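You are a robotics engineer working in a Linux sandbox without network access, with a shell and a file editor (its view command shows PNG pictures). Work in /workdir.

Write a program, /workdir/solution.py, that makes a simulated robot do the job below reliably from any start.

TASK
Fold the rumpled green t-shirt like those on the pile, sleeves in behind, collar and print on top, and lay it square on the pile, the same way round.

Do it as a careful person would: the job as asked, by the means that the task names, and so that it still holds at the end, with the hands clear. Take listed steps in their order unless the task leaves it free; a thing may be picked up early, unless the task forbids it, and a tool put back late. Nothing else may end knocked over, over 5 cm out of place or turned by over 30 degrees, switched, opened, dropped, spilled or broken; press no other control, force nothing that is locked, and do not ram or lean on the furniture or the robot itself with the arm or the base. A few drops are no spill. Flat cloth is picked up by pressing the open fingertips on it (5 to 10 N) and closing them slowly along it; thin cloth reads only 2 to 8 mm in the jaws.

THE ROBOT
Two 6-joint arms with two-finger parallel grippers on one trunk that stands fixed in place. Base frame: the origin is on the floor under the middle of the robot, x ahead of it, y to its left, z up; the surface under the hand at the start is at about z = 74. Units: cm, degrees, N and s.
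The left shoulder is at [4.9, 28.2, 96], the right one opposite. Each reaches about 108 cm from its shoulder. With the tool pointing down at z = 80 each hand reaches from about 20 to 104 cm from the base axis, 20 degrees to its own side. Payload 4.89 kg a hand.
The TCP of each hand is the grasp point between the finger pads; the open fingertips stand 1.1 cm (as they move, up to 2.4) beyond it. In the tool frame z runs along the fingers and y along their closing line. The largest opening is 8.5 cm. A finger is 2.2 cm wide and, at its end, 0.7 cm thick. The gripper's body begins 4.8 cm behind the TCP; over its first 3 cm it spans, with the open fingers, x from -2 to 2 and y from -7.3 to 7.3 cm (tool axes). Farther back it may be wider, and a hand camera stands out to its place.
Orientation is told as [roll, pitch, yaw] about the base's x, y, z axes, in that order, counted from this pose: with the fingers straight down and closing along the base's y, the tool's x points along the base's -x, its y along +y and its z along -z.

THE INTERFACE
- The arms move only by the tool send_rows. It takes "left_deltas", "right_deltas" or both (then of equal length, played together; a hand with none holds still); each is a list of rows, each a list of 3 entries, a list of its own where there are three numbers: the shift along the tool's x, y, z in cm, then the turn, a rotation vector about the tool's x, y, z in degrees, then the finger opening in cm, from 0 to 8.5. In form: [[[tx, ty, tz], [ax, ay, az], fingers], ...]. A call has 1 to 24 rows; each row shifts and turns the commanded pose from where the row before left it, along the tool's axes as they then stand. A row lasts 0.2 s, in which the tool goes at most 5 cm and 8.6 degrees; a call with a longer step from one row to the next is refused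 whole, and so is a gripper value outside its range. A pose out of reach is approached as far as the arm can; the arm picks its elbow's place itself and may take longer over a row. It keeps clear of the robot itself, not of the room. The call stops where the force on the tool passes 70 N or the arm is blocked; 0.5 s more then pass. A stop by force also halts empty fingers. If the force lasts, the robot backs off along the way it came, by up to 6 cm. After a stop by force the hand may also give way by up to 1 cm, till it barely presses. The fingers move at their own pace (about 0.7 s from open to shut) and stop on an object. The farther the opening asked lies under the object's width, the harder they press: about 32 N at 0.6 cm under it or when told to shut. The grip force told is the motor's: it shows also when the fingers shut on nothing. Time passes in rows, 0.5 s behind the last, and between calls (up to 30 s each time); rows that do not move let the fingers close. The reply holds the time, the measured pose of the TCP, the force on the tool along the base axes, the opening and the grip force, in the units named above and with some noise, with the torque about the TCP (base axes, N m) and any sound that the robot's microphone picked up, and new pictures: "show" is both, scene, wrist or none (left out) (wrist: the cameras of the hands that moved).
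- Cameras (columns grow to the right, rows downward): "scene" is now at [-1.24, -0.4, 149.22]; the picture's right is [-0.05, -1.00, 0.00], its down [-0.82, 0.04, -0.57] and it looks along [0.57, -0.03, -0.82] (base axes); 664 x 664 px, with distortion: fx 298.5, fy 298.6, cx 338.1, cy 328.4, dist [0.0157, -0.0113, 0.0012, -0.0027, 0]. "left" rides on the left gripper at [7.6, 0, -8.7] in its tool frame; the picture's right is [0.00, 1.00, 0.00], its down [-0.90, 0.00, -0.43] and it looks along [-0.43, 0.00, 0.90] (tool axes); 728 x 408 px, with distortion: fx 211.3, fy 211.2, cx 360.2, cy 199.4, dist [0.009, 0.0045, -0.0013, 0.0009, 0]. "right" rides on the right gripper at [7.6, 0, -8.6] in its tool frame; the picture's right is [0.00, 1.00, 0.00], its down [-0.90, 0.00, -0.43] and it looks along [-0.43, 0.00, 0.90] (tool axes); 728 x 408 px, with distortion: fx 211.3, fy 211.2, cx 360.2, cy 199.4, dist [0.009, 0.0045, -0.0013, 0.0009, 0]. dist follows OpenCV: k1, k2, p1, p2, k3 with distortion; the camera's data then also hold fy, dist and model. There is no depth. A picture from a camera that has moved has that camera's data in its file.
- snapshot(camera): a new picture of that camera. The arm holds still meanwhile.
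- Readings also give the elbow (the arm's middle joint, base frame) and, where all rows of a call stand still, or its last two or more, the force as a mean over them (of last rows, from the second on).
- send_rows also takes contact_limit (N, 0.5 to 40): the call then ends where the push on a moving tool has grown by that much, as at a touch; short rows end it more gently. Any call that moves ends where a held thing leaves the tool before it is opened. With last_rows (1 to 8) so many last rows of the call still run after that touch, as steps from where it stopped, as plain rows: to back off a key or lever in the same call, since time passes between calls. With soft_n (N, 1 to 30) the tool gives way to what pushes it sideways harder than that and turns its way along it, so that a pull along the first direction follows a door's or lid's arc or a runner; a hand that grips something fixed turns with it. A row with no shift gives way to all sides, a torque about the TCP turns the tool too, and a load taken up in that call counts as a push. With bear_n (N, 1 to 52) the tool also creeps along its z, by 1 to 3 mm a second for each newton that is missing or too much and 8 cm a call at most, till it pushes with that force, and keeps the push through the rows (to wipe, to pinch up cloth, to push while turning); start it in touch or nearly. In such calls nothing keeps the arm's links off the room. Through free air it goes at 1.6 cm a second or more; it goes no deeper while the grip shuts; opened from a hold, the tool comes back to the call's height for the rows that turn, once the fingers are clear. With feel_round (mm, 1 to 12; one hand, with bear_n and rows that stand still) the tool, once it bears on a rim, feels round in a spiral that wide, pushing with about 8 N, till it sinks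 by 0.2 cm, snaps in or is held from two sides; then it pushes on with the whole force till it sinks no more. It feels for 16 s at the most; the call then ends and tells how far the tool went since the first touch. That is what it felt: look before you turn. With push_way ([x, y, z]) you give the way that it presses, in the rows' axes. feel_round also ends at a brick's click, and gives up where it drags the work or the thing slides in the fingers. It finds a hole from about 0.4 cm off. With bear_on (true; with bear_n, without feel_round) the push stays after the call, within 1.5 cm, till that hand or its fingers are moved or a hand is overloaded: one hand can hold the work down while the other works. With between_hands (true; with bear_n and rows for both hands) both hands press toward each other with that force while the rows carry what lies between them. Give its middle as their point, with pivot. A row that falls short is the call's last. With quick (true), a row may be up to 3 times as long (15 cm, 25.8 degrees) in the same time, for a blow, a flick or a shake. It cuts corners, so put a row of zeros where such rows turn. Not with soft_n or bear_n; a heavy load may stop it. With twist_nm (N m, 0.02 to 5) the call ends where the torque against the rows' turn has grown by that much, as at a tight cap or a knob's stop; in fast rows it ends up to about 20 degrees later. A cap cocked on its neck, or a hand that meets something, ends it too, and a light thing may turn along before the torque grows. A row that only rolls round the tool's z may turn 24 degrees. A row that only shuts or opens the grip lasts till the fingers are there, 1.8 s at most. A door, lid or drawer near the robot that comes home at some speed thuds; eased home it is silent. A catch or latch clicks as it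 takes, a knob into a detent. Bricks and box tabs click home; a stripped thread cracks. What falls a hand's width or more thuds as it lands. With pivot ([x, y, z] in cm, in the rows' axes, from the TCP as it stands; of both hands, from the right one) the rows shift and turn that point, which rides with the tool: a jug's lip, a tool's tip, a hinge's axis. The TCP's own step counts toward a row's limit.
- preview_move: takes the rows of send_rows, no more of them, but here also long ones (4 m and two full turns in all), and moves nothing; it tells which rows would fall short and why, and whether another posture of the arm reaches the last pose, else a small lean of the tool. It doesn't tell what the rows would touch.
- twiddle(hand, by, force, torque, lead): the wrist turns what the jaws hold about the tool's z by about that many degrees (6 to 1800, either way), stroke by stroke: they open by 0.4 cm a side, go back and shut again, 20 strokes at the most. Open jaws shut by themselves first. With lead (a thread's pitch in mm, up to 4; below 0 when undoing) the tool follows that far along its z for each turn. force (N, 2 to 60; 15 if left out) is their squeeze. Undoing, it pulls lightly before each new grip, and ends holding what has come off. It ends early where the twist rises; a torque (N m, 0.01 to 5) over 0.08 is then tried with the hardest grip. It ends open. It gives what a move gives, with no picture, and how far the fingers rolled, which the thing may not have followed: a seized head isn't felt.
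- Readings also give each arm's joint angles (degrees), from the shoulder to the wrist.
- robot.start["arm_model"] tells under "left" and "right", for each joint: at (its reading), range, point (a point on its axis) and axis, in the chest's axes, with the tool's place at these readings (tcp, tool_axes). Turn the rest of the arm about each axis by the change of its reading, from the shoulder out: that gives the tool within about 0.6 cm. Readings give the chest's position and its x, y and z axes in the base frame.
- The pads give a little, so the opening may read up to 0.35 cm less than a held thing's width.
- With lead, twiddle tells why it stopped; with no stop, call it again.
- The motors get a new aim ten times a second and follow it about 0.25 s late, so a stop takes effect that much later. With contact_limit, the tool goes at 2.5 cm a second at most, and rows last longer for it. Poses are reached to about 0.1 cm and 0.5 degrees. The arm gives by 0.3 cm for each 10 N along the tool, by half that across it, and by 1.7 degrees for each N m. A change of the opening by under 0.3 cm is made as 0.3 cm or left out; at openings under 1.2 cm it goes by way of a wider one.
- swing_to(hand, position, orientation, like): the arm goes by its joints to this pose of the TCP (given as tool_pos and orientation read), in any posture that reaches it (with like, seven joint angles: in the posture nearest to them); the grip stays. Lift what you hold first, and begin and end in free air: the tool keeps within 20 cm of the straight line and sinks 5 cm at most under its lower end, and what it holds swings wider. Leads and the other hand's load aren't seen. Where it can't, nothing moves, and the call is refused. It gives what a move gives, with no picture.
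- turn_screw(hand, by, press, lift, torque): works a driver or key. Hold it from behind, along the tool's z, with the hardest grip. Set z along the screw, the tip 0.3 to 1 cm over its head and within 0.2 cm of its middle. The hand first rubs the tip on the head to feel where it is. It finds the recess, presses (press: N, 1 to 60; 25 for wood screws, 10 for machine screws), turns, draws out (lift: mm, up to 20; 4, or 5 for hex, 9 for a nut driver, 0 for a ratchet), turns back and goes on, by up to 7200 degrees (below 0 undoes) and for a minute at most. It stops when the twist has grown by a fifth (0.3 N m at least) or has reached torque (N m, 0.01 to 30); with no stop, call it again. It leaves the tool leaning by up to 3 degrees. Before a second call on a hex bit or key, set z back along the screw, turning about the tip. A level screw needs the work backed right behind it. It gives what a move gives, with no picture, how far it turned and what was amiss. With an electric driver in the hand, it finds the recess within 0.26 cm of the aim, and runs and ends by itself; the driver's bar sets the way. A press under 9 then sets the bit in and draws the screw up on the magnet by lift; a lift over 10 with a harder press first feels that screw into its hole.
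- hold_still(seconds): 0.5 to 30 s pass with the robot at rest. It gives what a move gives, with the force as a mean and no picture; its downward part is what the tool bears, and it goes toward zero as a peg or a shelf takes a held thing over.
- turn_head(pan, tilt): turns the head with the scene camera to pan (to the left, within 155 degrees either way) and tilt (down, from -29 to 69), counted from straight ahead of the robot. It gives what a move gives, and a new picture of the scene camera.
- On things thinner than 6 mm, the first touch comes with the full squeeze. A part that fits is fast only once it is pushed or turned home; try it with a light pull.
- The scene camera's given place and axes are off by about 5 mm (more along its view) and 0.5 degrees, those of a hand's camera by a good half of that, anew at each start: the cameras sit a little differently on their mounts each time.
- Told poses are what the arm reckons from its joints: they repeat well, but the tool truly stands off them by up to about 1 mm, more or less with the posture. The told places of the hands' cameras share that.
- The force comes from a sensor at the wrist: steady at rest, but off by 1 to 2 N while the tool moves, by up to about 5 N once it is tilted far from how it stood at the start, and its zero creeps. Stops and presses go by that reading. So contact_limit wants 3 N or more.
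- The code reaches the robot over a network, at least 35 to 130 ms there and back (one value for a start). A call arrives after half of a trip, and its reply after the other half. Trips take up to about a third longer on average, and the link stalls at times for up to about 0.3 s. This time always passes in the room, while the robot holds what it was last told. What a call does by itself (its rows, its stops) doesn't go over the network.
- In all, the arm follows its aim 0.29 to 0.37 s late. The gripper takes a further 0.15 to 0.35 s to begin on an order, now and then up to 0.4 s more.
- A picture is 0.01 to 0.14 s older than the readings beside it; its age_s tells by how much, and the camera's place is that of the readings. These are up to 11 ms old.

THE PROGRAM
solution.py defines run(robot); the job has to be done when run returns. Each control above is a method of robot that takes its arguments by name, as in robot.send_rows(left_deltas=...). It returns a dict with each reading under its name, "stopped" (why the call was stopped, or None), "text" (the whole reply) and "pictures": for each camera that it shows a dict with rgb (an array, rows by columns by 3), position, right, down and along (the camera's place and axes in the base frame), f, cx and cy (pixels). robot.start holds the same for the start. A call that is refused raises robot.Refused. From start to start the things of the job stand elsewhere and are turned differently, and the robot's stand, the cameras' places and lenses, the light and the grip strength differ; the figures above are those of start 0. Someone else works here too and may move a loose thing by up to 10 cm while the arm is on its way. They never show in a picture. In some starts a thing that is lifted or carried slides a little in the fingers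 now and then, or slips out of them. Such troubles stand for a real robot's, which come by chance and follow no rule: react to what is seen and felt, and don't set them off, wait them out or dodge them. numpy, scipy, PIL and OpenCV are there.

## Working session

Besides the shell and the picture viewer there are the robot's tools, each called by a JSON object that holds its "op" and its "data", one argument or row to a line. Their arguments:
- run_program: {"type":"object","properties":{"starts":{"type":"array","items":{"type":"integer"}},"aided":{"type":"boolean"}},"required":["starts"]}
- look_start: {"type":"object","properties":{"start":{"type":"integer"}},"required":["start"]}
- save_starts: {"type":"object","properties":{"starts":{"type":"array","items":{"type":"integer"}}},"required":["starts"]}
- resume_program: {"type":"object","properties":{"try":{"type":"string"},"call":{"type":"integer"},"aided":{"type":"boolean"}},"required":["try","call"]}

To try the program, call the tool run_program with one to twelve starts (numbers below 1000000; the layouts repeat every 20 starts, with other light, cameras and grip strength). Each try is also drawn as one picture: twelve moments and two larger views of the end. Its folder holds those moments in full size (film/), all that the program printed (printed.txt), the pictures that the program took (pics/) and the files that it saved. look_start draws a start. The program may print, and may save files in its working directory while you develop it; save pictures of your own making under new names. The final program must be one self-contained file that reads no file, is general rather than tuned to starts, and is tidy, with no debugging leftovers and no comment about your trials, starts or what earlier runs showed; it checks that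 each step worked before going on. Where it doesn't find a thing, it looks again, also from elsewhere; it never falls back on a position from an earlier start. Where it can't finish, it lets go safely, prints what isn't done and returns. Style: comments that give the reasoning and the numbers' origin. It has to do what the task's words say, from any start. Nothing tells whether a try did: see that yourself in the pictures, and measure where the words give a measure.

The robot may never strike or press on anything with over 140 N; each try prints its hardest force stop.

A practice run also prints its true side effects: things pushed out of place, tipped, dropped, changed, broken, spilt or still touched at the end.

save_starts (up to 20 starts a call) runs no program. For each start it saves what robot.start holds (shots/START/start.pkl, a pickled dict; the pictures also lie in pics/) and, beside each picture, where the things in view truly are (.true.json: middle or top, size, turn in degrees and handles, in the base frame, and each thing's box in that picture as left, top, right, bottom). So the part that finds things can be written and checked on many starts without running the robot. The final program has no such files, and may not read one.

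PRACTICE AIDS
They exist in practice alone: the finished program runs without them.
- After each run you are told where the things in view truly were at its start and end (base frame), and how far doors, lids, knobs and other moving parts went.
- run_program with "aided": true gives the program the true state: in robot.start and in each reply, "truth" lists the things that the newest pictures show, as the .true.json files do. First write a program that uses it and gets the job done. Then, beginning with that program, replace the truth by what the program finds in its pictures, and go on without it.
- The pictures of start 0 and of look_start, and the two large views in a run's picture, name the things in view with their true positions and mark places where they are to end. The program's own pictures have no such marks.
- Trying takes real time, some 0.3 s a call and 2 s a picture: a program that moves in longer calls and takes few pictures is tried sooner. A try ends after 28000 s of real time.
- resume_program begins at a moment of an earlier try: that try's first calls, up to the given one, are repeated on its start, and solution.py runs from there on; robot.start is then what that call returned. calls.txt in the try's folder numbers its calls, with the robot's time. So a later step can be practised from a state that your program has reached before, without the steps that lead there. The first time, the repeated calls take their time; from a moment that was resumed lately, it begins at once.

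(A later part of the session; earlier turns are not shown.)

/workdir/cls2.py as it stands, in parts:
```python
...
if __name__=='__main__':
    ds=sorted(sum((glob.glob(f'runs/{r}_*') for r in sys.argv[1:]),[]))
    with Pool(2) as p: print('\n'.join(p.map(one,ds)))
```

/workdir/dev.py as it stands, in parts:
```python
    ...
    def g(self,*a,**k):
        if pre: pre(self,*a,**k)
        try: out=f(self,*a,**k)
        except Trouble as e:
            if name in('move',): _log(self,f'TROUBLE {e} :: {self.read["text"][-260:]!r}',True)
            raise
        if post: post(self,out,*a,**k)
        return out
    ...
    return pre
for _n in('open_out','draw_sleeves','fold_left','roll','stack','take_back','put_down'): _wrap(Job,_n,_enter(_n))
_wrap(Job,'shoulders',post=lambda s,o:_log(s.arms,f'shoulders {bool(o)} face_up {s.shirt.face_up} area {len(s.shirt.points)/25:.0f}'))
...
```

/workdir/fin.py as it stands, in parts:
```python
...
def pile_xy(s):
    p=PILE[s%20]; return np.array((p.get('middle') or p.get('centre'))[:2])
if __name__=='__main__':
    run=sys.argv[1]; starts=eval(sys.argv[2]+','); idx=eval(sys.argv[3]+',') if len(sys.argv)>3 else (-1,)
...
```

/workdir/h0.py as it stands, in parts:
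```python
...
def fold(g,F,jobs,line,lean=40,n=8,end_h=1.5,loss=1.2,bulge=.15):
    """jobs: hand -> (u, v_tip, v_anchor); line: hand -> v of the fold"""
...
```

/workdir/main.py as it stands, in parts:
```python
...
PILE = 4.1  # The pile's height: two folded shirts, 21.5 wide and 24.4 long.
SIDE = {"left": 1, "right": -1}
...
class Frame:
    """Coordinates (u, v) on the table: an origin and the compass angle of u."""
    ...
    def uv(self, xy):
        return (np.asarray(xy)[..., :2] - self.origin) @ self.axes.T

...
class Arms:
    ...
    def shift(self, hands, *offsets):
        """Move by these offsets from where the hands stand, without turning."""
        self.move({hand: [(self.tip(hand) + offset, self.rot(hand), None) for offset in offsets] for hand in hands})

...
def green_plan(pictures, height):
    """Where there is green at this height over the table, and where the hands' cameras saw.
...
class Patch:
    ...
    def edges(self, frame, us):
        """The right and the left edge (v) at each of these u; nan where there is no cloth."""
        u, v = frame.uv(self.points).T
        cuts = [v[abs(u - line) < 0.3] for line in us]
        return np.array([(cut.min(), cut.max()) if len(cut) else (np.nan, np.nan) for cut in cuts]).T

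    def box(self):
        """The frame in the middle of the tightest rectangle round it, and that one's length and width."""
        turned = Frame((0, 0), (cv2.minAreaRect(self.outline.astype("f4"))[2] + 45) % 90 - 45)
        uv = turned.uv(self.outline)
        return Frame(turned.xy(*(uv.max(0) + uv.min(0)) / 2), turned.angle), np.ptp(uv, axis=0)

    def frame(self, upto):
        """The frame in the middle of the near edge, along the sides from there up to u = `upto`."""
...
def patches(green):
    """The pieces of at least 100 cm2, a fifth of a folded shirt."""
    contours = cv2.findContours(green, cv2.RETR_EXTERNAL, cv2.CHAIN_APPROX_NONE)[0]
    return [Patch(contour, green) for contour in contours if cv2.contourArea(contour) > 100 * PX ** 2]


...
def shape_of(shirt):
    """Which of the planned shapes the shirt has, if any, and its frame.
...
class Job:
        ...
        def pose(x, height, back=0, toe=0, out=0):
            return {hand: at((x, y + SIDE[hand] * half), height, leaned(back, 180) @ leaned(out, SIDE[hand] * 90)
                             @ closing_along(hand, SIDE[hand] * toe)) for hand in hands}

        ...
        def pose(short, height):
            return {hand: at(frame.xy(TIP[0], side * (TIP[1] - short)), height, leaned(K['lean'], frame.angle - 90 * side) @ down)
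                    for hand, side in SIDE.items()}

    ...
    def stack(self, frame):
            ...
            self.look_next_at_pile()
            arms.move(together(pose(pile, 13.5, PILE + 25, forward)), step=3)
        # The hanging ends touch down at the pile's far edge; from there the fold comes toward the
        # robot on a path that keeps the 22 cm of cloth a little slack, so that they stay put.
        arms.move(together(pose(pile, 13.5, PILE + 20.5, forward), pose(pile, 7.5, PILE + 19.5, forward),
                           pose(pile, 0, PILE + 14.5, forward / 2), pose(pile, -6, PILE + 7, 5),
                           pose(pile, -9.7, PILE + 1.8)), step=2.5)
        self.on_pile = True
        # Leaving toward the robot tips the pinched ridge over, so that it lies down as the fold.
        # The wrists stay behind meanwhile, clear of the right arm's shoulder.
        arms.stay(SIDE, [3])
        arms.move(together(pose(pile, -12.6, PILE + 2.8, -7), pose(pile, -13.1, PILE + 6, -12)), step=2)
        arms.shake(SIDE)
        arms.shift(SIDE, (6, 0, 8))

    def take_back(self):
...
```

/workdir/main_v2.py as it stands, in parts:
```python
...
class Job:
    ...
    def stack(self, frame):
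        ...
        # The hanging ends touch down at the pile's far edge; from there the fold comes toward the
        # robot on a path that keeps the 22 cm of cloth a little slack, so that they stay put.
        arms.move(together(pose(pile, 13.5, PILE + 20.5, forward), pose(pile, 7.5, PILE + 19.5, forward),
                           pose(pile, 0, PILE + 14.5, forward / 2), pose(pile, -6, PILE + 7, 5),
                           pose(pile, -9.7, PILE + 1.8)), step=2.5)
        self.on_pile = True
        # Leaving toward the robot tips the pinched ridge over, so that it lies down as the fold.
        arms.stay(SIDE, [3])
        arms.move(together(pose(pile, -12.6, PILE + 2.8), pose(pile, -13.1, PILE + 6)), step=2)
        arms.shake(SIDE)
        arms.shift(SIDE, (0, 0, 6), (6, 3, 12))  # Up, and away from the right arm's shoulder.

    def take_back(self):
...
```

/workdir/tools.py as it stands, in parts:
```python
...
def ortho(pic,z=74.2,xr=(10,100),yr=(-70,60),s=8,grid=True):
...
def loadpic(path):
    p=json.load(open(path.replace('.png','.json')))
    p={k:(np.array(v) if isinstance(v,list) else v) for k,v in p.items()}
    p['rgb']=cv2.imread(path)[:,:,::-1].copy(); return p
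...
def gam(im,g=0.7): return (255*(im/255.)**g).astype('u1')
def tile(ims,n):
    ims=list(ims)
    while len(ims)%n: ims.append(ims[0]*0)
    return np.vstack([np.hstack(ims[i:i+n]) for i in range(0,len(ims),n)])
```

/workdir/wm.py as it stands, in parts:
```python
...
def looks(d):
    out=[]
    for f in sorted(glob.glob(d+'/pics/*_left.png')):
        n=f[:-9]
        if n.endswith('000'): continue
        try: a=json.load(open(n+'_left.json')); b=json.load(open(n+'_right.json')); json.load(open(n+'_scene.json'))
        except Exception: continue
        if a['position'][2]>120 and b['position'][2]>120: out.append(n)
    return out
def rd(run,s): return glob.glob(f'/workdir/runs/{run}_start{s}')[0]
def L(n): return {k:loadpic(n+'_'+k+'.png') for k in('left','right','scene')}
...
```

{"op": "run_program", "data": {
  "starts": [5,10,14,2,7,19,13,0],
  "aided": true
}}

```text
start 5: the program ran to its end; ended at 162 s after 52 calls; force stops 0; side effects: none; picture: runs/017_start5/film.png
truly, at the start (base frame, cm): green t-shirt middle [43.0, -4.2, 74.9], its own corners (two of the hem, then the upper outer ends) [[32.8, -10.7, 74.2], [22.8, 8.8, 74.3], [60.1, 17.7, 74.2], [37.1, -24.3, 74.1]], the middle of its top edge [61.7, -11.3, 74.2], 68% lying open; folded green t-shirt middle [43.4, -47.8, 77.1], turned -89.0 degrees; folded green t-shirt middle [44.2, -47.3, 75.0], turned -91.0 degrees
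truly, at the end (base frame, cm): green t-shirt middle [42.7, -48.0, 79.3], its own corners (two of the hem, then the upper outer ends) [[54.1, -44.1, 78.8], [54.9, -54.6, 79.1], [45.2, -45.6, 79.8], [48.3, -49.8, 78.6]], the middle of its top edge [54.6, -50.3, 78.7], 28% lying open; folded green t-shirt middle [43.4, -47.8, 77.1], turned -89.0 degrees; folded green t-shirt middle [44.2, -47.3, 75.0], turned -91.0 degrees
done

start 10: the program ran to its end; ended at 675 s after 214 calls; force stops 0; side effects: none; picture: runs/017_start10/film.png
truly, at the start (base frame, cm): green t-shirt middle [45.1, -6.5, 74.9], its own corners (two of the hem, then the upper outer ends) [[36.2, -14.7, 74.2], [22.9, 2.8, 74.3], [58.1, 18.0, 74.2], [42.7, -27.3, 74.1]], the middle of its top edge [64.7, -10.3, 74.2], 68% lying open; folded green t-shirt middle [43.4, -47.8, 77.1], turned -89.0 degrees; folded green t-shirt middle [44.2, -47.3, 75.0], turned -91.0 degrees; box of size stickers middle [86.4, 31.5, 75.7], turned -97.0 degrees; box of collar cards middle [86.4, -30.5, 76.5], turned -87.0 degrees; box of swing tags middle [86.4, 44.5, 76.2], turned -86.0 degrees
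truly, at the end (base frame, cm): green t-shirt middle [52.4, 3.4, 74.9], its own corners (two of the hem, then the upper outer ends) [[77.7, 15.3, 75.3], [73.8, -2.4, 74.3], [37.4, 1.6, 75.4], [37.3, 15.6, 75.2]], the middle of its top edge [32.6, -0.9, 74.2], 62% lying open; box of size stickers middle [86.4, 31.5, 75.7], turned -97.0 degrees; box of collar cards middle [86.4, -30.5, 76.5], turned -87.0 degrees; box of swing tags middle [86.4, 44.5, 76.2], turned -86.0 degrees
the shirt could not be folded and laid on the pile

start 14: the program ran to its end; ended at 167 s after 52 calls; force stops 0; side effects: none; picture: runs/017_start14/film.png
truly, at the start (base frame, cm): green t-shirt middle [53.0, -0.4, 74.9], its own corners (two of the hem, then the upper outer ends) [[46.5, -10.7, 74.2], [29.1, 2.6, 74.3], [59.0, 26.7, 74.2], [56.2, -21.1, 74.1]], the middle of its top edge [72.9, 1.1, 74.2], 69% lying open; folded green t-shirt middle [43.4, -42.8, 77.1], turned -89.0 degrees; folded green t-shirt middle [44.2, -42.3, 75.0], turned -91.0 degrees; box of size stickers middle [86.4, 36.5, 75.7], turned -97.0 degrees; box of swing tags middle [86.4, 49.5, 76.2], turned -86.0 degrees; box of collar cards middle [86.4, -25.5, 76.5], turned -87.0 degrees
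truly, at the end (base frame, cm): green t-shirt middle [42.9, -42.5, 79.3], its own corners (two of the hem, then the upper outer ends) [[52.2, -40.8, 80.3], [53.5, -47.4, 79.1], [47.0, -40.4, 79.6], [49.6, -43.1, 79.4]], the middle of its top edge [55.2, -43.7, 78.2], 28% lying open; folded green t-shirt middle [43.4, -42.8, 77.1], turned -89.0 degrees; folded green t-shirt middle [44.2, -42.3, 75.0], turned -91.0 degrees
done

start 2: the program ran to its end; ended at 605 s after 199 calls; force stops 0; side effects: club tee is still touched; picture: runs/017_start2/film.png
truly, at the start (base frame, cm): green t-shirt middle [55.3, -0.3, 74.9], its own corners (two of the hem, then the upper outer ends) [[45.6, -7.6, 74.2], [34.1, 11.1, 74.3], [70.6, 22.9, 74.2], [50.9, -20.8, 74.1]], the middle of its top edge [74.5, -6.0, 74.2], 68% lying open; folded green t-shirt middle [48.4, -42.8, 77.1], turned -89.0 degrees; folded green t-shirt middle [49.2, -42.3, 75.0], turned -91.0 degrees; box of size stickers middle [91.4, 36.5, 75.7], turned -97.0 degrees; box of swing tags middle [91.4, 49.5, 76.2], turned -86.0 degrees; box of collar cards middle [91.4, -25.5, 76.5], turned -87.0 degrees; box of shirt bags middle [91.4, -48.5, 76.0], turned -92.0 degrees
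truly, at the end (base frame, cm): green t-shirt middle [56.8, 6.7, 75.0], its own corners (two of the hem, then the upper outer ends) [[34.3, -10.5, 74.2], [33.4, 15.9, 74.2], [65.4, 16.9, 74.2], [69.9, -14.0, 74.6]], the middle of its top edge [64.8, 12.2, 77.0], 69% lying open; box of collar cards middle [91.4, -25.5, 76.5], turned -87.0 degrees; box of size stickers middle [91.4, 36.5, 75.7], turned -97.0 degrees; box of swing tags middle [91.4, 49.5, 76.2], turned -86.0 degrees; folded green t-shirt middle [49.2, -42.3, 75.0], turned -91.0 degrees; folded green t-shirt middle [48.4, -42.8, 77.1], turned -89.0 degrees; box of shirt bags middle [91.4, -48.5, 76.0], turned -92.0 degrees
Looking again: the left hand holds no cloth.
Looking again: a hand fell short of its aim.
Looking again: a hand fell short of its aim.
Looking again: a hand fell short of its aim.
the shirt could not be folded and laid on the pile

start 7: the program ran to its end; ended at 159 s after 52 calls; force stops 0; side effects: none; picture: runs/017_start7/film.png
truly, at the start (base frame, cm): green t-shirt middle [52.6, -0.1, 74.9], its own corners (two of the hem, then the upper outer ends) [[42.7, -7.2, 74.2], [31.7, 11.8, 74.3], [68.4, 22.7, 74.2], [47.7, -20.5, 74.1]], the middle of its top edge [71.6, -6.2, 74.2], 68% lying open; folded green t-shirt middle [48.4, -37.8, 77.1], turned -89.0 degrees; folded green t-shirt middle [49.2, -37.3, 75.0], turned -91.0 degrees; box of size stickers middle [91.4, 41.5, 75.7], turned -97.0 degrees; box of collar cards middle [91.4, -20.5, 76.5], turned -87.0 degrees; box of shirt bags middle [91.4, -43.5, 76.0], turned -92.0 degrees
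truly, at the end (base frame, cm): green t-shirt middle [48.2, -37.8, 79.4], its own corners (two of the hem, then the upper outer ends) [[59.8, -34.0, 79.3], [58.8, -43.1, 79.2], [54.3, -36.0, 80.1], [53.7, -38.0, 78.6]], the middle of its top edge [60.8, -37.8, 78.0], 28% lying open; folded green t-shirt middle [48.4, -37.8, 77.1], turned -89.0 degrees; folded green t-shirt middle [49.2, -37.3, 75.0], turned -91.0 degrees
done

start 19: the program ran to its end; ended at 596 s after 193 calls; force stops 0; side effects: none; picture: runs/017_start19/film.png
truly, at the start (base frame, cm): green t-shirt middle [57.3, 1.4, 74.9], its own corners (two of the hem, then the upper outer ends) [[45.6, -1.5, 74.2], [42.2, 20.2, 74.3], [80.4, 16.8, 74.2], [45.3, -15.8, 74.1]], the middle of its top edge [72.8, -11.3, 74.2], 68% lying open; folded green t-shirt middle [53.4, -42.8, 77.1], turned -89.0 degrees; folded green t-shirt middle [54.2, -42.3, 75.0], turned -91.0 degrees; box of size stickers middle [96.4, 36.5, 75.7], turned -97.0 degrees
truly, at the end (base frame, cm): green t-shirt middle [61.4, 2.5, 74.6], its own corners (two of the hem, then the upper outer ends) [[42.7, -11.1, 74.2], [37.0, 17.1, 74.9], [73.5, 25.4, 75.6], [69.9, -11.9, 74.9]], the middle of its top edge [81.2, -1.3, 74.2], 80% lying open; box of collar cards middle [96.4, -25.5, 76.5], turned -87.0 degrees; box of size stickers middle [96.4, 36.5, 75.7], turned -97.0 degrees; folded green t-shirt middle [54.2, -42.3, 75.0], turned -91.0 degrees; folded green t-shirt middle [53.4, -42.8, 77.1], turned -89.0 degrees
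Looking again: a hand fell short of its aim.
Looking again: a hand fell short of its aim.
the shirt could not be folded and laid on the pile

start 13: the program ran to its end; ended at 662 s after 210 calls; force stops 1, the hardest at 72 N; side effects: none; picture: runs/017_start13/film.png
truly, at the start (base frame, cm): green t-shirt middle [54.1, 6.4, 74.9], its own corners (two of the hem, then the upper outer ends) [[45.0, -1.7, 74.2], [32.0, 16.0, 74.3], [67.3, 30.8, 74.2], [51.4, -14.4, 74.1]], the middle of its top edge [73.6, 2.4, 74.2], 68% lying open; box of collar cards middle [86.4, -20.5, 76.5], turned -87.0 degrees; folded green t-shirt middle [43.4, -37.8, 77.1], turned -89.0 degrees; folded green t-shirt middle [44.2, -37.3, 75.0], turned -91.0 degrees; box of shirt bags middle [86.4, -43.5, 76.0], turned -92.0 degrees; box of size stickers middle [86.4, 41.5, 75.7], turned -97.0 degrees
truly, at the end (base frame, cm): green t-shirt middle [47.8, 7.8, 75.6], its own corners (two of the hem, then the upper outer ends) [[29.7, 14.7, 75.2], [28.5, 3.4, 74.2], [54.1, 2.1, 74.6], [41.1, 13.5, 74.7]], the middle of its top edge [69.0, 11.1, 74.2], 38% lying open; folded green t-shirt middle [43.4, -37.8, 77.1], turned -89.0 degrees; box of collar cards middle [86.4, -20.5, 76.5], turned -87.0 degrees; folded green t-shirt middle [44.2, -37.3, 75.0], turned -91.0 degrees; box of size stickers middle [86.4, 41.5, 75.7], turned -97.0 degrees
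Looking again: stopped in row 5 (right hand): the force on the tool passed its limit at 72 N (the readings are from after the stop); the commanded pose is now the measured one.
the shirt could not be folded and laid on the pile

start 0: the program ran to its end; ended at 630 s after 210 calls; force stops 0; side effects: none; picture: runs/017_start0/film.png
truly, at the start (base frame, cm): green t-shirt middle [45.2, -1.3, 74.9], its own corners (two of the hem, then the upper outer ends) [[35.3, -8.3, 74.2], [24.3, 10.7, 74.3], [61.2, 21.4, 74.2], [40.1, -21.7, 74.1]], the middle of its top edge [64.1, -7.5, 74.2], 69% lying open; folded green t-shirt middle [43.4, -37.8, 77.1], turned -89.0 degrees; folded green t-shirt middle [44.2, -37.3, 75.0], turned -91.0 degrees; box of collar cards middle [86.4, -20.5, 76.5], turned -87.0 degrees
truly, at the end (base frame, cm): green t-shirt middle [51.6, 6.5, 74.9], its own corners (two of the hem, then the upper outer ends) [[75.3, 19.4, 74.5], [72.8, -3.4, 75.2], [39.4, 2.3, 74.5], [35.3, 22.3, 75.6]], the middle of its top edge [31.9, 1.1, 74.2], 67% lying open; box of collar cards middle [86.4, -20.5, 76.5], turned -87.0 degrees; box of size stickers middle [86.4, 41.5, 75.7], turned -97.0 degrees; box of shirt bags middle [86.4, -43.5, 76.0], turned -92.0 degrees
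the shirt could not be folded and laid on the pile
```

```bash
cd /workdir; for s in 5 14 7 10 2 19 13 0; do echo "== $s $(head -1 runs/017_start$s/log.txt)"; grep -E "T top|^\[.*\] [A-Z_]{4,}|shoulders" runs/017_start$s/log.txt | sed -E 's/^\[[^]]*\] //; s/^T top ([0-9.]*).*/\1/; s/ frame.*//; s/shoulders (.)[a-z]* face_up (.)[a-z]* area (.*)/(\1\2\3)/; s/OPEN_OUT/O/; s/DRAW_SLEEVES/DS/; s/FOLD_LEFT/FL/; s/TROUBLE.*/!!/; s/PUT_DOWN/pd/; s/END.*//' | tr '\n' ' ' | cut -c1-420; echo; done; python wm.py 017 5,14,7,10,2,19,13,0 1,2,3 left 74.4 50,86 -26,40 2.9 8
```

```text
== 5 {'K': {}}
80.2 O (TF1242) 76.4 DS 76.4 FL 77.1 ROLL 76.8 STACK 82.0 

== 14 {'K': {'lean': 45, 'inset': 4.3}}
80.2 O (TF1233) 77.1 DS 76.6 FL 76.5 ROLL 77.2 STACK 81.8 

== 7 {'K': {'opening': 2.8, 'tug': 2}}
80.2 O (TF1221) 76.5 DS 77.1 FL 77.4 ROLL 77.7 STACK 83.8 

== 10 {'K': {'tug': 1.5, 'taut': 0.4}}
80.2 O (TF1218) 77.1 DS 77.4 O (FF1515) 78.1 O (FT1464) 77.3 O (FF1557) 76.8 O (TT1505) 78.2 O (FF1331) 77.8 O (FT1543) 76.9 O (FF1362) 77.7 O (FT1456) 77.6 O (FF1378) 77.7 O (TT1672) 77.6 O (FF1331) 77.9 O (FT1283) 77.5 O (FF1306) 77.0 O (TT1460) 78.6 O (FF1090) 77.0 O (TT1655) 79.2 O (FF1258) 78.4 O (FT1165) 

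== 2 {'K': {'lean': 45, 'tug': 1.5, 'taut': 0.4, 'fold_lean': 50}}
80.2 O (TF1225) 76.9 DS pd 76.2 DS 76.6 O (FF1514) 77.9 O (FT1597) 77.0 O (FF1563) 77.0 O (TT1572) !! pd 77.9 O (FF1181) 76.9 O (FT1489) 78.1 O (FF1177) 78.0 O (FT1458) !! pd 78.0 O (FT1458) 77.1 O (TF1619) 77.7 O (FF919) 77.5 O (FF917) 78.7 O (TT734) 77.9 O (FF1063) 78.1 O (TT1158) 79.4 O (FF1236) 77.5 O (TT1596) !! pd 

== 19 {'K': {'lean': 0, 'inset': 4.3, 'taut': 0.4}}
80.2 O (TF1224) 76.8 DS 76.2 O (TF1664) 77.6 DS 77.3 O (TF1577) 79.3 O (FF1199) 78.0 O (FT1331) 76.7 O (FF1663) !! pd 76.7 O (FF1666) !! pd 76.7 O (FF1672) 77.7 O (TT1445) 79.1 O (FF1176) 76.4 O (TT1633) 77.8 O (FF1221) 78.6 O (FT1069) 77.5 O (FF1220) 78.3 O (TT1415) 77.8 O (TT688) 79.0 O (FF986) 78.2 O (TT1163) 

== 13 {'K': {'opening': 2.8, 'tug': 1.2, 'lean': 45}}
80.2 O (TF1238) 76.5 DS 77.7 O (TF1466) 77.2 DS 77.0 O (FF1598) 77.0 O (TT1688) 77.8 O (FF1251) 77.2 O (FF1217) 78.5 O (FF1230) 77.6 O (TT1385) 79.5 O (FF1008) 77.1 O (FT1382) 76.9 O (FF1141) 78.0 O (FT1416) 78.7 O (FF1180) 77.9 O (FT1179) 77.4 O (TF1605) !! pd 80.8 O (FF534) 80.8 O (FF474) 79.0 O (FF826) 

== 0 {'K': {'tug': 3.5, 'fold_lean': 25, 'taut': 0.7}}
80.2 O (TF1209) 77.3 DS 76.6 O (TF1584) 77.4 O (FF1555) 77.6 O (FT1491) 77.2 O (FF1532) 78.9 O (FT1346) 79.4 O (FF1243) 77.5 O (FT1418) 76.7 O (FF1435) 78.6 O (TF1122) 77.7 O (FF929) 77.5 O (FF1419) 78.1 O (FF1308) 77.7 O (FF1334) 77.6 O (TT1432) 79.0 O (FF1269) 76.8 O (TT1602) 78.1 O (FF1288) 77.0 O (FT1080) 
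```

View /workdir/v/a.png

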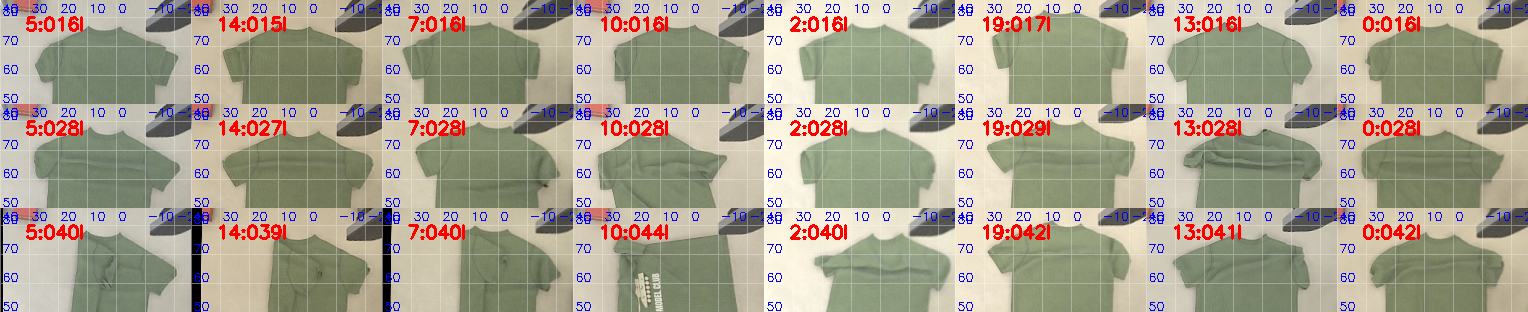

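```bash
cd /workdir && cat > seq.py <<'E'
from wm import *
# usage: seq.py run starts first last cols : scene plans of the looks
run=sys.argv[1]; a,b,cols=map(int,sys.argv[3:6]); ims=[]; sc=float(sys.argv[6]) if len(sys.argv)>6 else 2.1
for s in eval(sys.argv[2]+','):
    ls=looks(rd(run,s))
    for i in range(a,b):
        if i<len(ls):
            im=gam(ortho(loadpic(ls[i]+'_left.png'),z=74.4,xr=(17,92),yr=(-35,45),s=sc,grid=False),.6); cv2.putText(im,f'{s}:{i}',(3,12),0,.4,(0,0,255),1)
        else: im=ims[0]*0
        ims.append(im)
cv2.imwrite('v/a.png',tile(ims,cols))
E
mv seq.py sq.py; python sq.py 017 10,0,19 2 20 9
```

```text
(no output)
```

View /workdir/v/a.png

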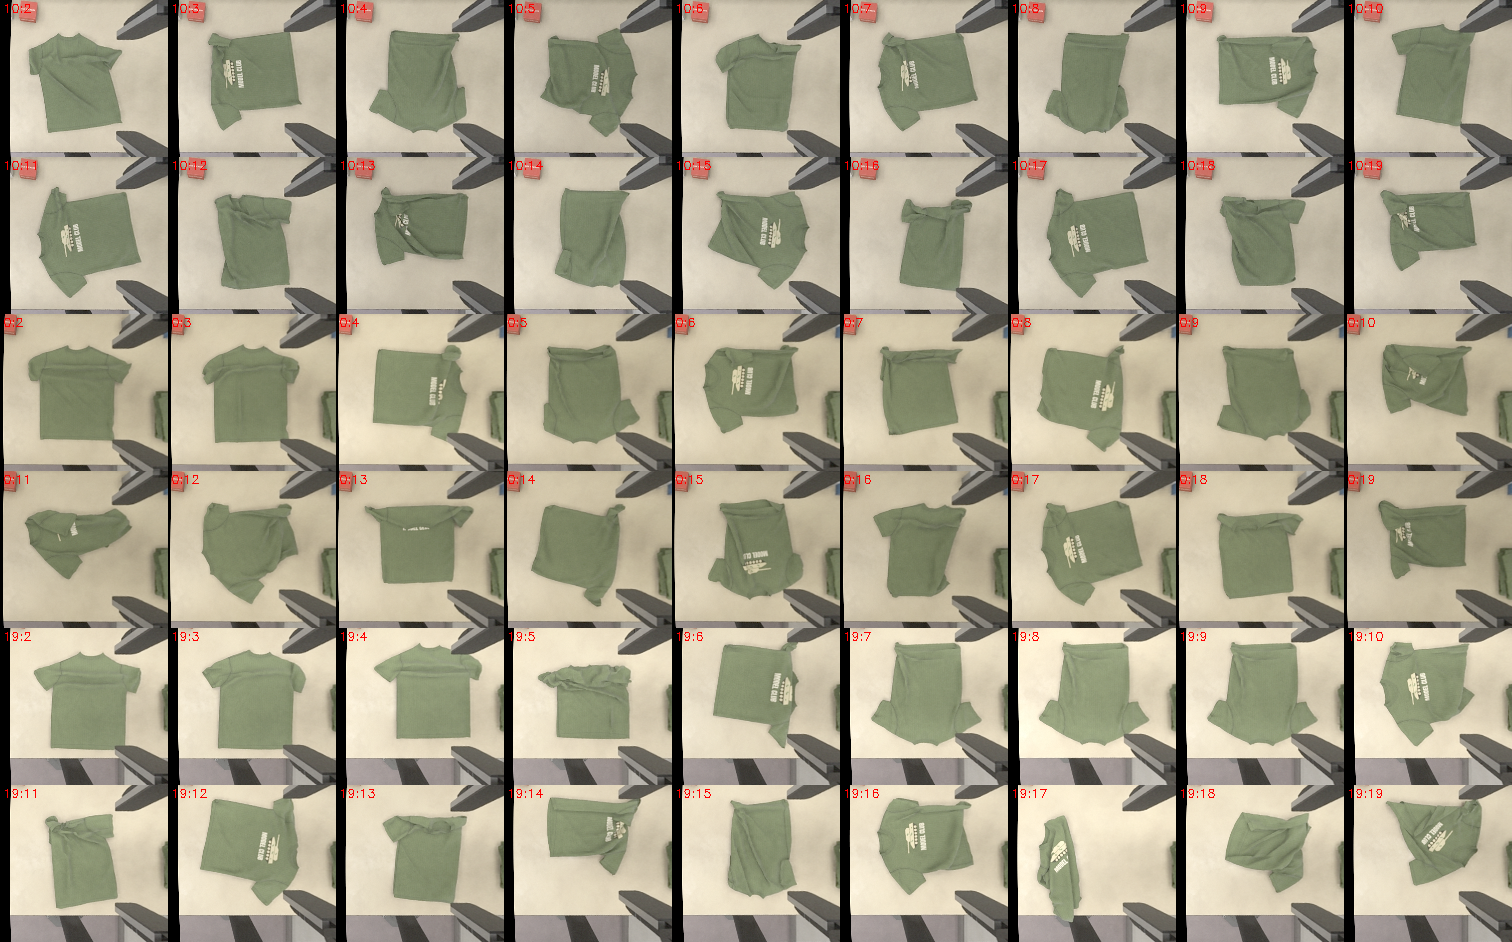

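```bash
cd /workdir && cp main.py main_tug.py && cp main_v2.py main.py && python - <<'E'
s=open('main.py').read()
def rep(a,b):
    global s
    assert s.count(a)==1,a
    s=s.replace(a,b)
rep('''pose(pile, -12.6, PILE + 2.8), pose(pile, -13.1, PILE + 6)), step=2)''','''pose(pile, -12.6, PILE + 2.8, -7), pose(pile, -13.1, PILE + 6, -12)), step=2)''')
rep('''        arms.shift(SIDE, (0, 0, 6), (6, 3, 12))  # Up, and away from the right arm's shoulder.\n''','''        arms.shift(SIDE, (6, 0, 8))\n''')
rep('''so that it lies down as the fold.
''','''so that it lies down as the fold.
        # The wrists stay behind meanwhile, clear of the right arm's shoulder.
''')
open('main.py','w').write(s)
E
sed -i "s/'draw_sleeves',//" dev.py
cat > meas.py <<'E'
import sys,glob,re
from wm import *
from fin import pile_xy
exec(open('main.py').read())
from multiprocessing import Pool
def collar(p,f):
    u,v=f.uv(p.outline).T; vs=np.arange(-12,12.01,.2); top=np.array([u[abs(v-x)<.25].max() if (abs(v-x)<.25).any() else -99 for x in vs])
    best=max(((top[i]+top[j]-top[i+8:j-8].mean()*1.2,i,j) for i in range(len(vs)) for j in range(i+42,min(i+68,len(vs)))))
    return (vs[best[1]]+vs[best[2]])/2
def near(P,z,xy): return min(patches(green_plan(P,z)[0]),key=lambda p:math.dist(p.middle,xy))
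def one(d):
    s=int(d.split('start')[1]); c=pile_xy(s); ls=looks(d)
    if len(ls)<5: return f'{s} short'
    try:
        fl=near(L(ls[-4]),.4,(55,8)); f=fl.frame(25); tips=f.uv(fl.points)[:,1]; 
        h=near(L(ls[-3]),.4,(55,8)); _,f=shape_of(h); hl=h.edges(f,[4,24,41])[1]; hc=collar(h,f)
        st=near(L(ls[-2]),.8,(55,-14)); f=st.frame(42); sc=collar(st,f); r,l=st.edges(f,[3,24,42]); ps=f.uv(st.print)[:,1].mean()
        P=L(ls[-1]); t=near({'right':P['right']},PILE+1.6,c); g=Frame(c,1.); us=np.arange(-10.,8.1,1); R,Lf=t.edges(g,us); uv=g.uv(t.outline); pc=collar(t,g)
        pts=g.uv(t.points); q=np.percentile(pts[:,1],[2,98]); q=q.mean()+(q-q.mean())/.96
        w=re.findall(r'pinch.*? l \[.*?\] w([0-9.]+)/([0-9.]+)',open(d+'/log.txt').read())[-3]
        fill=len(t.points)/25/np.prod(t.box()[1])
        return (f"{s:3d} tip {tips.max():.1f} {tips.min():.1f} w{w[0]:4s}/{w[1][:2]} h {hl[0]:4.1f} {hl[1]:4.1f} {hl[2]-hc:4.1f} |strip W {l[0]-r[0]:.1f} {l[1]-r[1]:.1f} L{l[2]-sc:4.1f} R{sc-r[2]:4.1f}"
          f" |pk u {uv[:,0].min():.1f} {uv[:,0].max():.1f} v {uv[:,1].min():.1f} {uv[:,1].max():.1f} W {np.median(Lf-R):.1f}/{np.ptp(uv[:,1]):.1f} out L{np.nanmax(Lf)-np.nanmedian(Lf):.1f} R{np.nanmedian(R)-np.nanmin(R):.1f} col {pc-(uv[:,1].min()+uv[:,1].max())/2:4.1f} fill {fill:.2f}")
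    except Exception as e: return f'{s} {e!r}'
if __name__=='__main__':
    ds=sorted(sum((glob.glob(f'runs/{r}_*') for r in sys.argv[1:]),[]))
    with Pool(2) as p: print('\n'.join(p.map(one,ds)))
E
python meas.py 011 016
```

```text
 21 tip 23.1 -23.9 w0.41/43 h  8.4  8.5  7.7 |strip W 19.6 19.0 L10.2 R 8.3 |pk u -12.4 13.1 v -10.9 10.5 W 20.4/21.4 out L0.8 R0.2 col -1.8 fill 0.91
 24 tip 24.8 -23.6 w0.36/20 h  9.1  9.7  9.7 |strip W 20.2 20.0 L 9.6 R10.6 |pk u -12.5 12.1 v -11.8 10.2 W 21.0/21.9 out L0.3 R0.6 col -0.3 fill 0.93
 29 tip 23.9 -22.7 w0.4 /11 h  9.9  9.9  9.2 |strip W 19.5 18.7 L 9.2 R 9.5 |pk u -12.0 12.9 v -12.3 9.9 W 20.2/22.2 out L0.9 R1.1 col  0.8 fill 0.89
 32 tip 22.0 -22.5 w0.38/24 h  8.7  8.5  9.1 |strip W 19.4 18.2 L 8.6 R 8.8 |pk u -11.6 13.3 v -11.3 10.0 W 19.8/21.4 out L0.2 R1.3 col  0.9 fill 0.89
 35 tip 21.5 -27.1 w0.35/38 h  9.9  9.9  9.1 |strip W 20.0 19.6 L 8.9 R10.1 |pk u -11.6 13.5 v -12.4 8.9 W 20.4/21.3 out L0.2 R0.6 col  0.0 fill 0.93
 36 tip 23.2 -24.4 w0.23/19 h  9.9 10.9 10.8 |strip W 19.9 20.1 L 7.9 R12.4 |pk u -11.5 13.0 v -12.1 10.9 W 20.6/23.0 out L0.5 R1.9 col  3.6 fill 0.89
 38 tip 24.1 -22.8 w0.35/28 h  9.5 10.1  9.9 |strip W 20.1 19.5 L 9.0 R10.5 |pk u -11.6 13.3 v -12.4 9.6 W 20.0/21.9 out L0.2 R1.6 col  0.5 fill 0.89
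39 short
 40 tip 26.5 -26.3 w0.4 /3. h  9.1  9.7  9.0 |strip W 19.0 18.6 L10.0 R 9.3 |pk u -11.9 13.5 v -12.6 9.3 W 19.6/21.9 out L0.3 R1.8 col  0.1 fill 0.88
42 short
45 short
 51 tip 23.5 -22.6 w0.28/7. h 10.1 11.2 10.9 |strip W 20.0 20.8 L 9.0 R12.8 |pk u -12.5 12.9 v -13.3 9.9 W 22.4/23.3 out L0.3 R0.7 col  0.8 fill 0.90
 60 tip 22.8 -27.0 w0.45/28 h  8.3  8.7  7.8 |strip W 19.6 18.8 L10.8 R 8.0 |pk u -12.5 12.7 v -11.6 10.3 W 20.0/21.8 out L1.0 R0.8 col -2.3 fill 0.88
 62 tip 23.7 -24.1 w0.19/36 h  9.1  9.7  9.9 |strip W 19.6 20.2 L10.0 R10.0 |pk u -12.3 12.7 v -11.7 10.6 W 20.6/22.3 out L0.4 R1.3 col -0.0 fill 0.89
 63 tip 23.4 -25.8 w0.6 /10 h  8.5  9.0  9.4 |strip W 19.2 19.0 L 9.2 R 9.7 |pk u -12.3 12.9 v -10.9 12.1 W 21.0/23.0 out L0.9 R1.1 col  1.1 fill 0.88
 65 tip 23.8 -23.8 w0.29/44 h  7.9  8.4  8.8 |strip W 19.6 18.8 L 9.8 R 9.0 |pk u -12.4 12.3 v -9.8 11.9 W 21.0/21.7 out L0.5 R0.2 col  0.5 fill 0.92
 66 tip 24.8 -23.6 w0.4 /22 h  9.0  9.3  9.1 |strip W 19.8 19.8 L 9.6 R10.6 |pk u -11.4 13.3 v -10.6 11.1 W 20.8/21.7 out L0.5 R0.4 col  0.7 fill 0.93
 67 tip 24.9 -22.9 w0.29/9. h  9.5  9.7 10.1 |strip W 20.0 19.4 L 8.8 R10.4 |pk u -11.8 13.3 v -10.7 11.6 W 20.6/22.3 out L0.3 R1.3 col  1.8 fill 0.89
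 70 tip 23.7 -23.0 w0.27/16 h  8.9  8.7  8.7 |strip W 19.6 19.6 L 9.9 R 9.5 |pk u -13.3 11.9 v -10.5 11.5 W 20.6/22.0 out L0.8 R0.5 col  0.2 fill 0.90
 73 tip 23.3 -23.5 w0.29/9. h  8.7 10.2 10.8 |strip W 19.2 20.8 L 9.9 R11.5 |pk u -12.3 12.3 v -11.9 11.2 W 22.0/23.1 out L0.3 R0.9 col  1.5 fill 0.91
 74 tip 25.8 -22.9 w0.25/16 h  9.3  9.8  9.7 |strip W 20.6 19.8 L10.9 R 8.9 |pk u -12.1 12.7 v -11.9 11.1 W 21.6/23.0 out L0.7 R0.7 col  0.1 fill 0.88
 76 tip 23.9 -22.2 w0.45/21 h  9.5  9.7  8.5 |strip W 19.8 19.4 L 9.4 R 9.8 |pk u -11.1 13.5 v -10.6 10.3 W 19.6/20.9 out L0.5 R0.4 col -0.2 fill 0.92
 77 tip 21.2 -24.4 w0.41/41 h  8.7  8.6  8.5 |strip W 19.8 18.6 L 9.3 R 8.7 |pk u -11.5 13.9 v -11.2 10.2 W 19.8/21.4 out L0.5 R0.8 col -1.0 fill 0.91
 79 tip 24.7 -23.1 w0.32/32 h  8.8  9.1  8.9 |strip W 19.6 19.6 L10.8 R 8.4 |pk u -12.5 13.1 v -11.7 10.2 W 20.6/21.9 out L0.3 R0.9 col  0.1 fill 0.90
```

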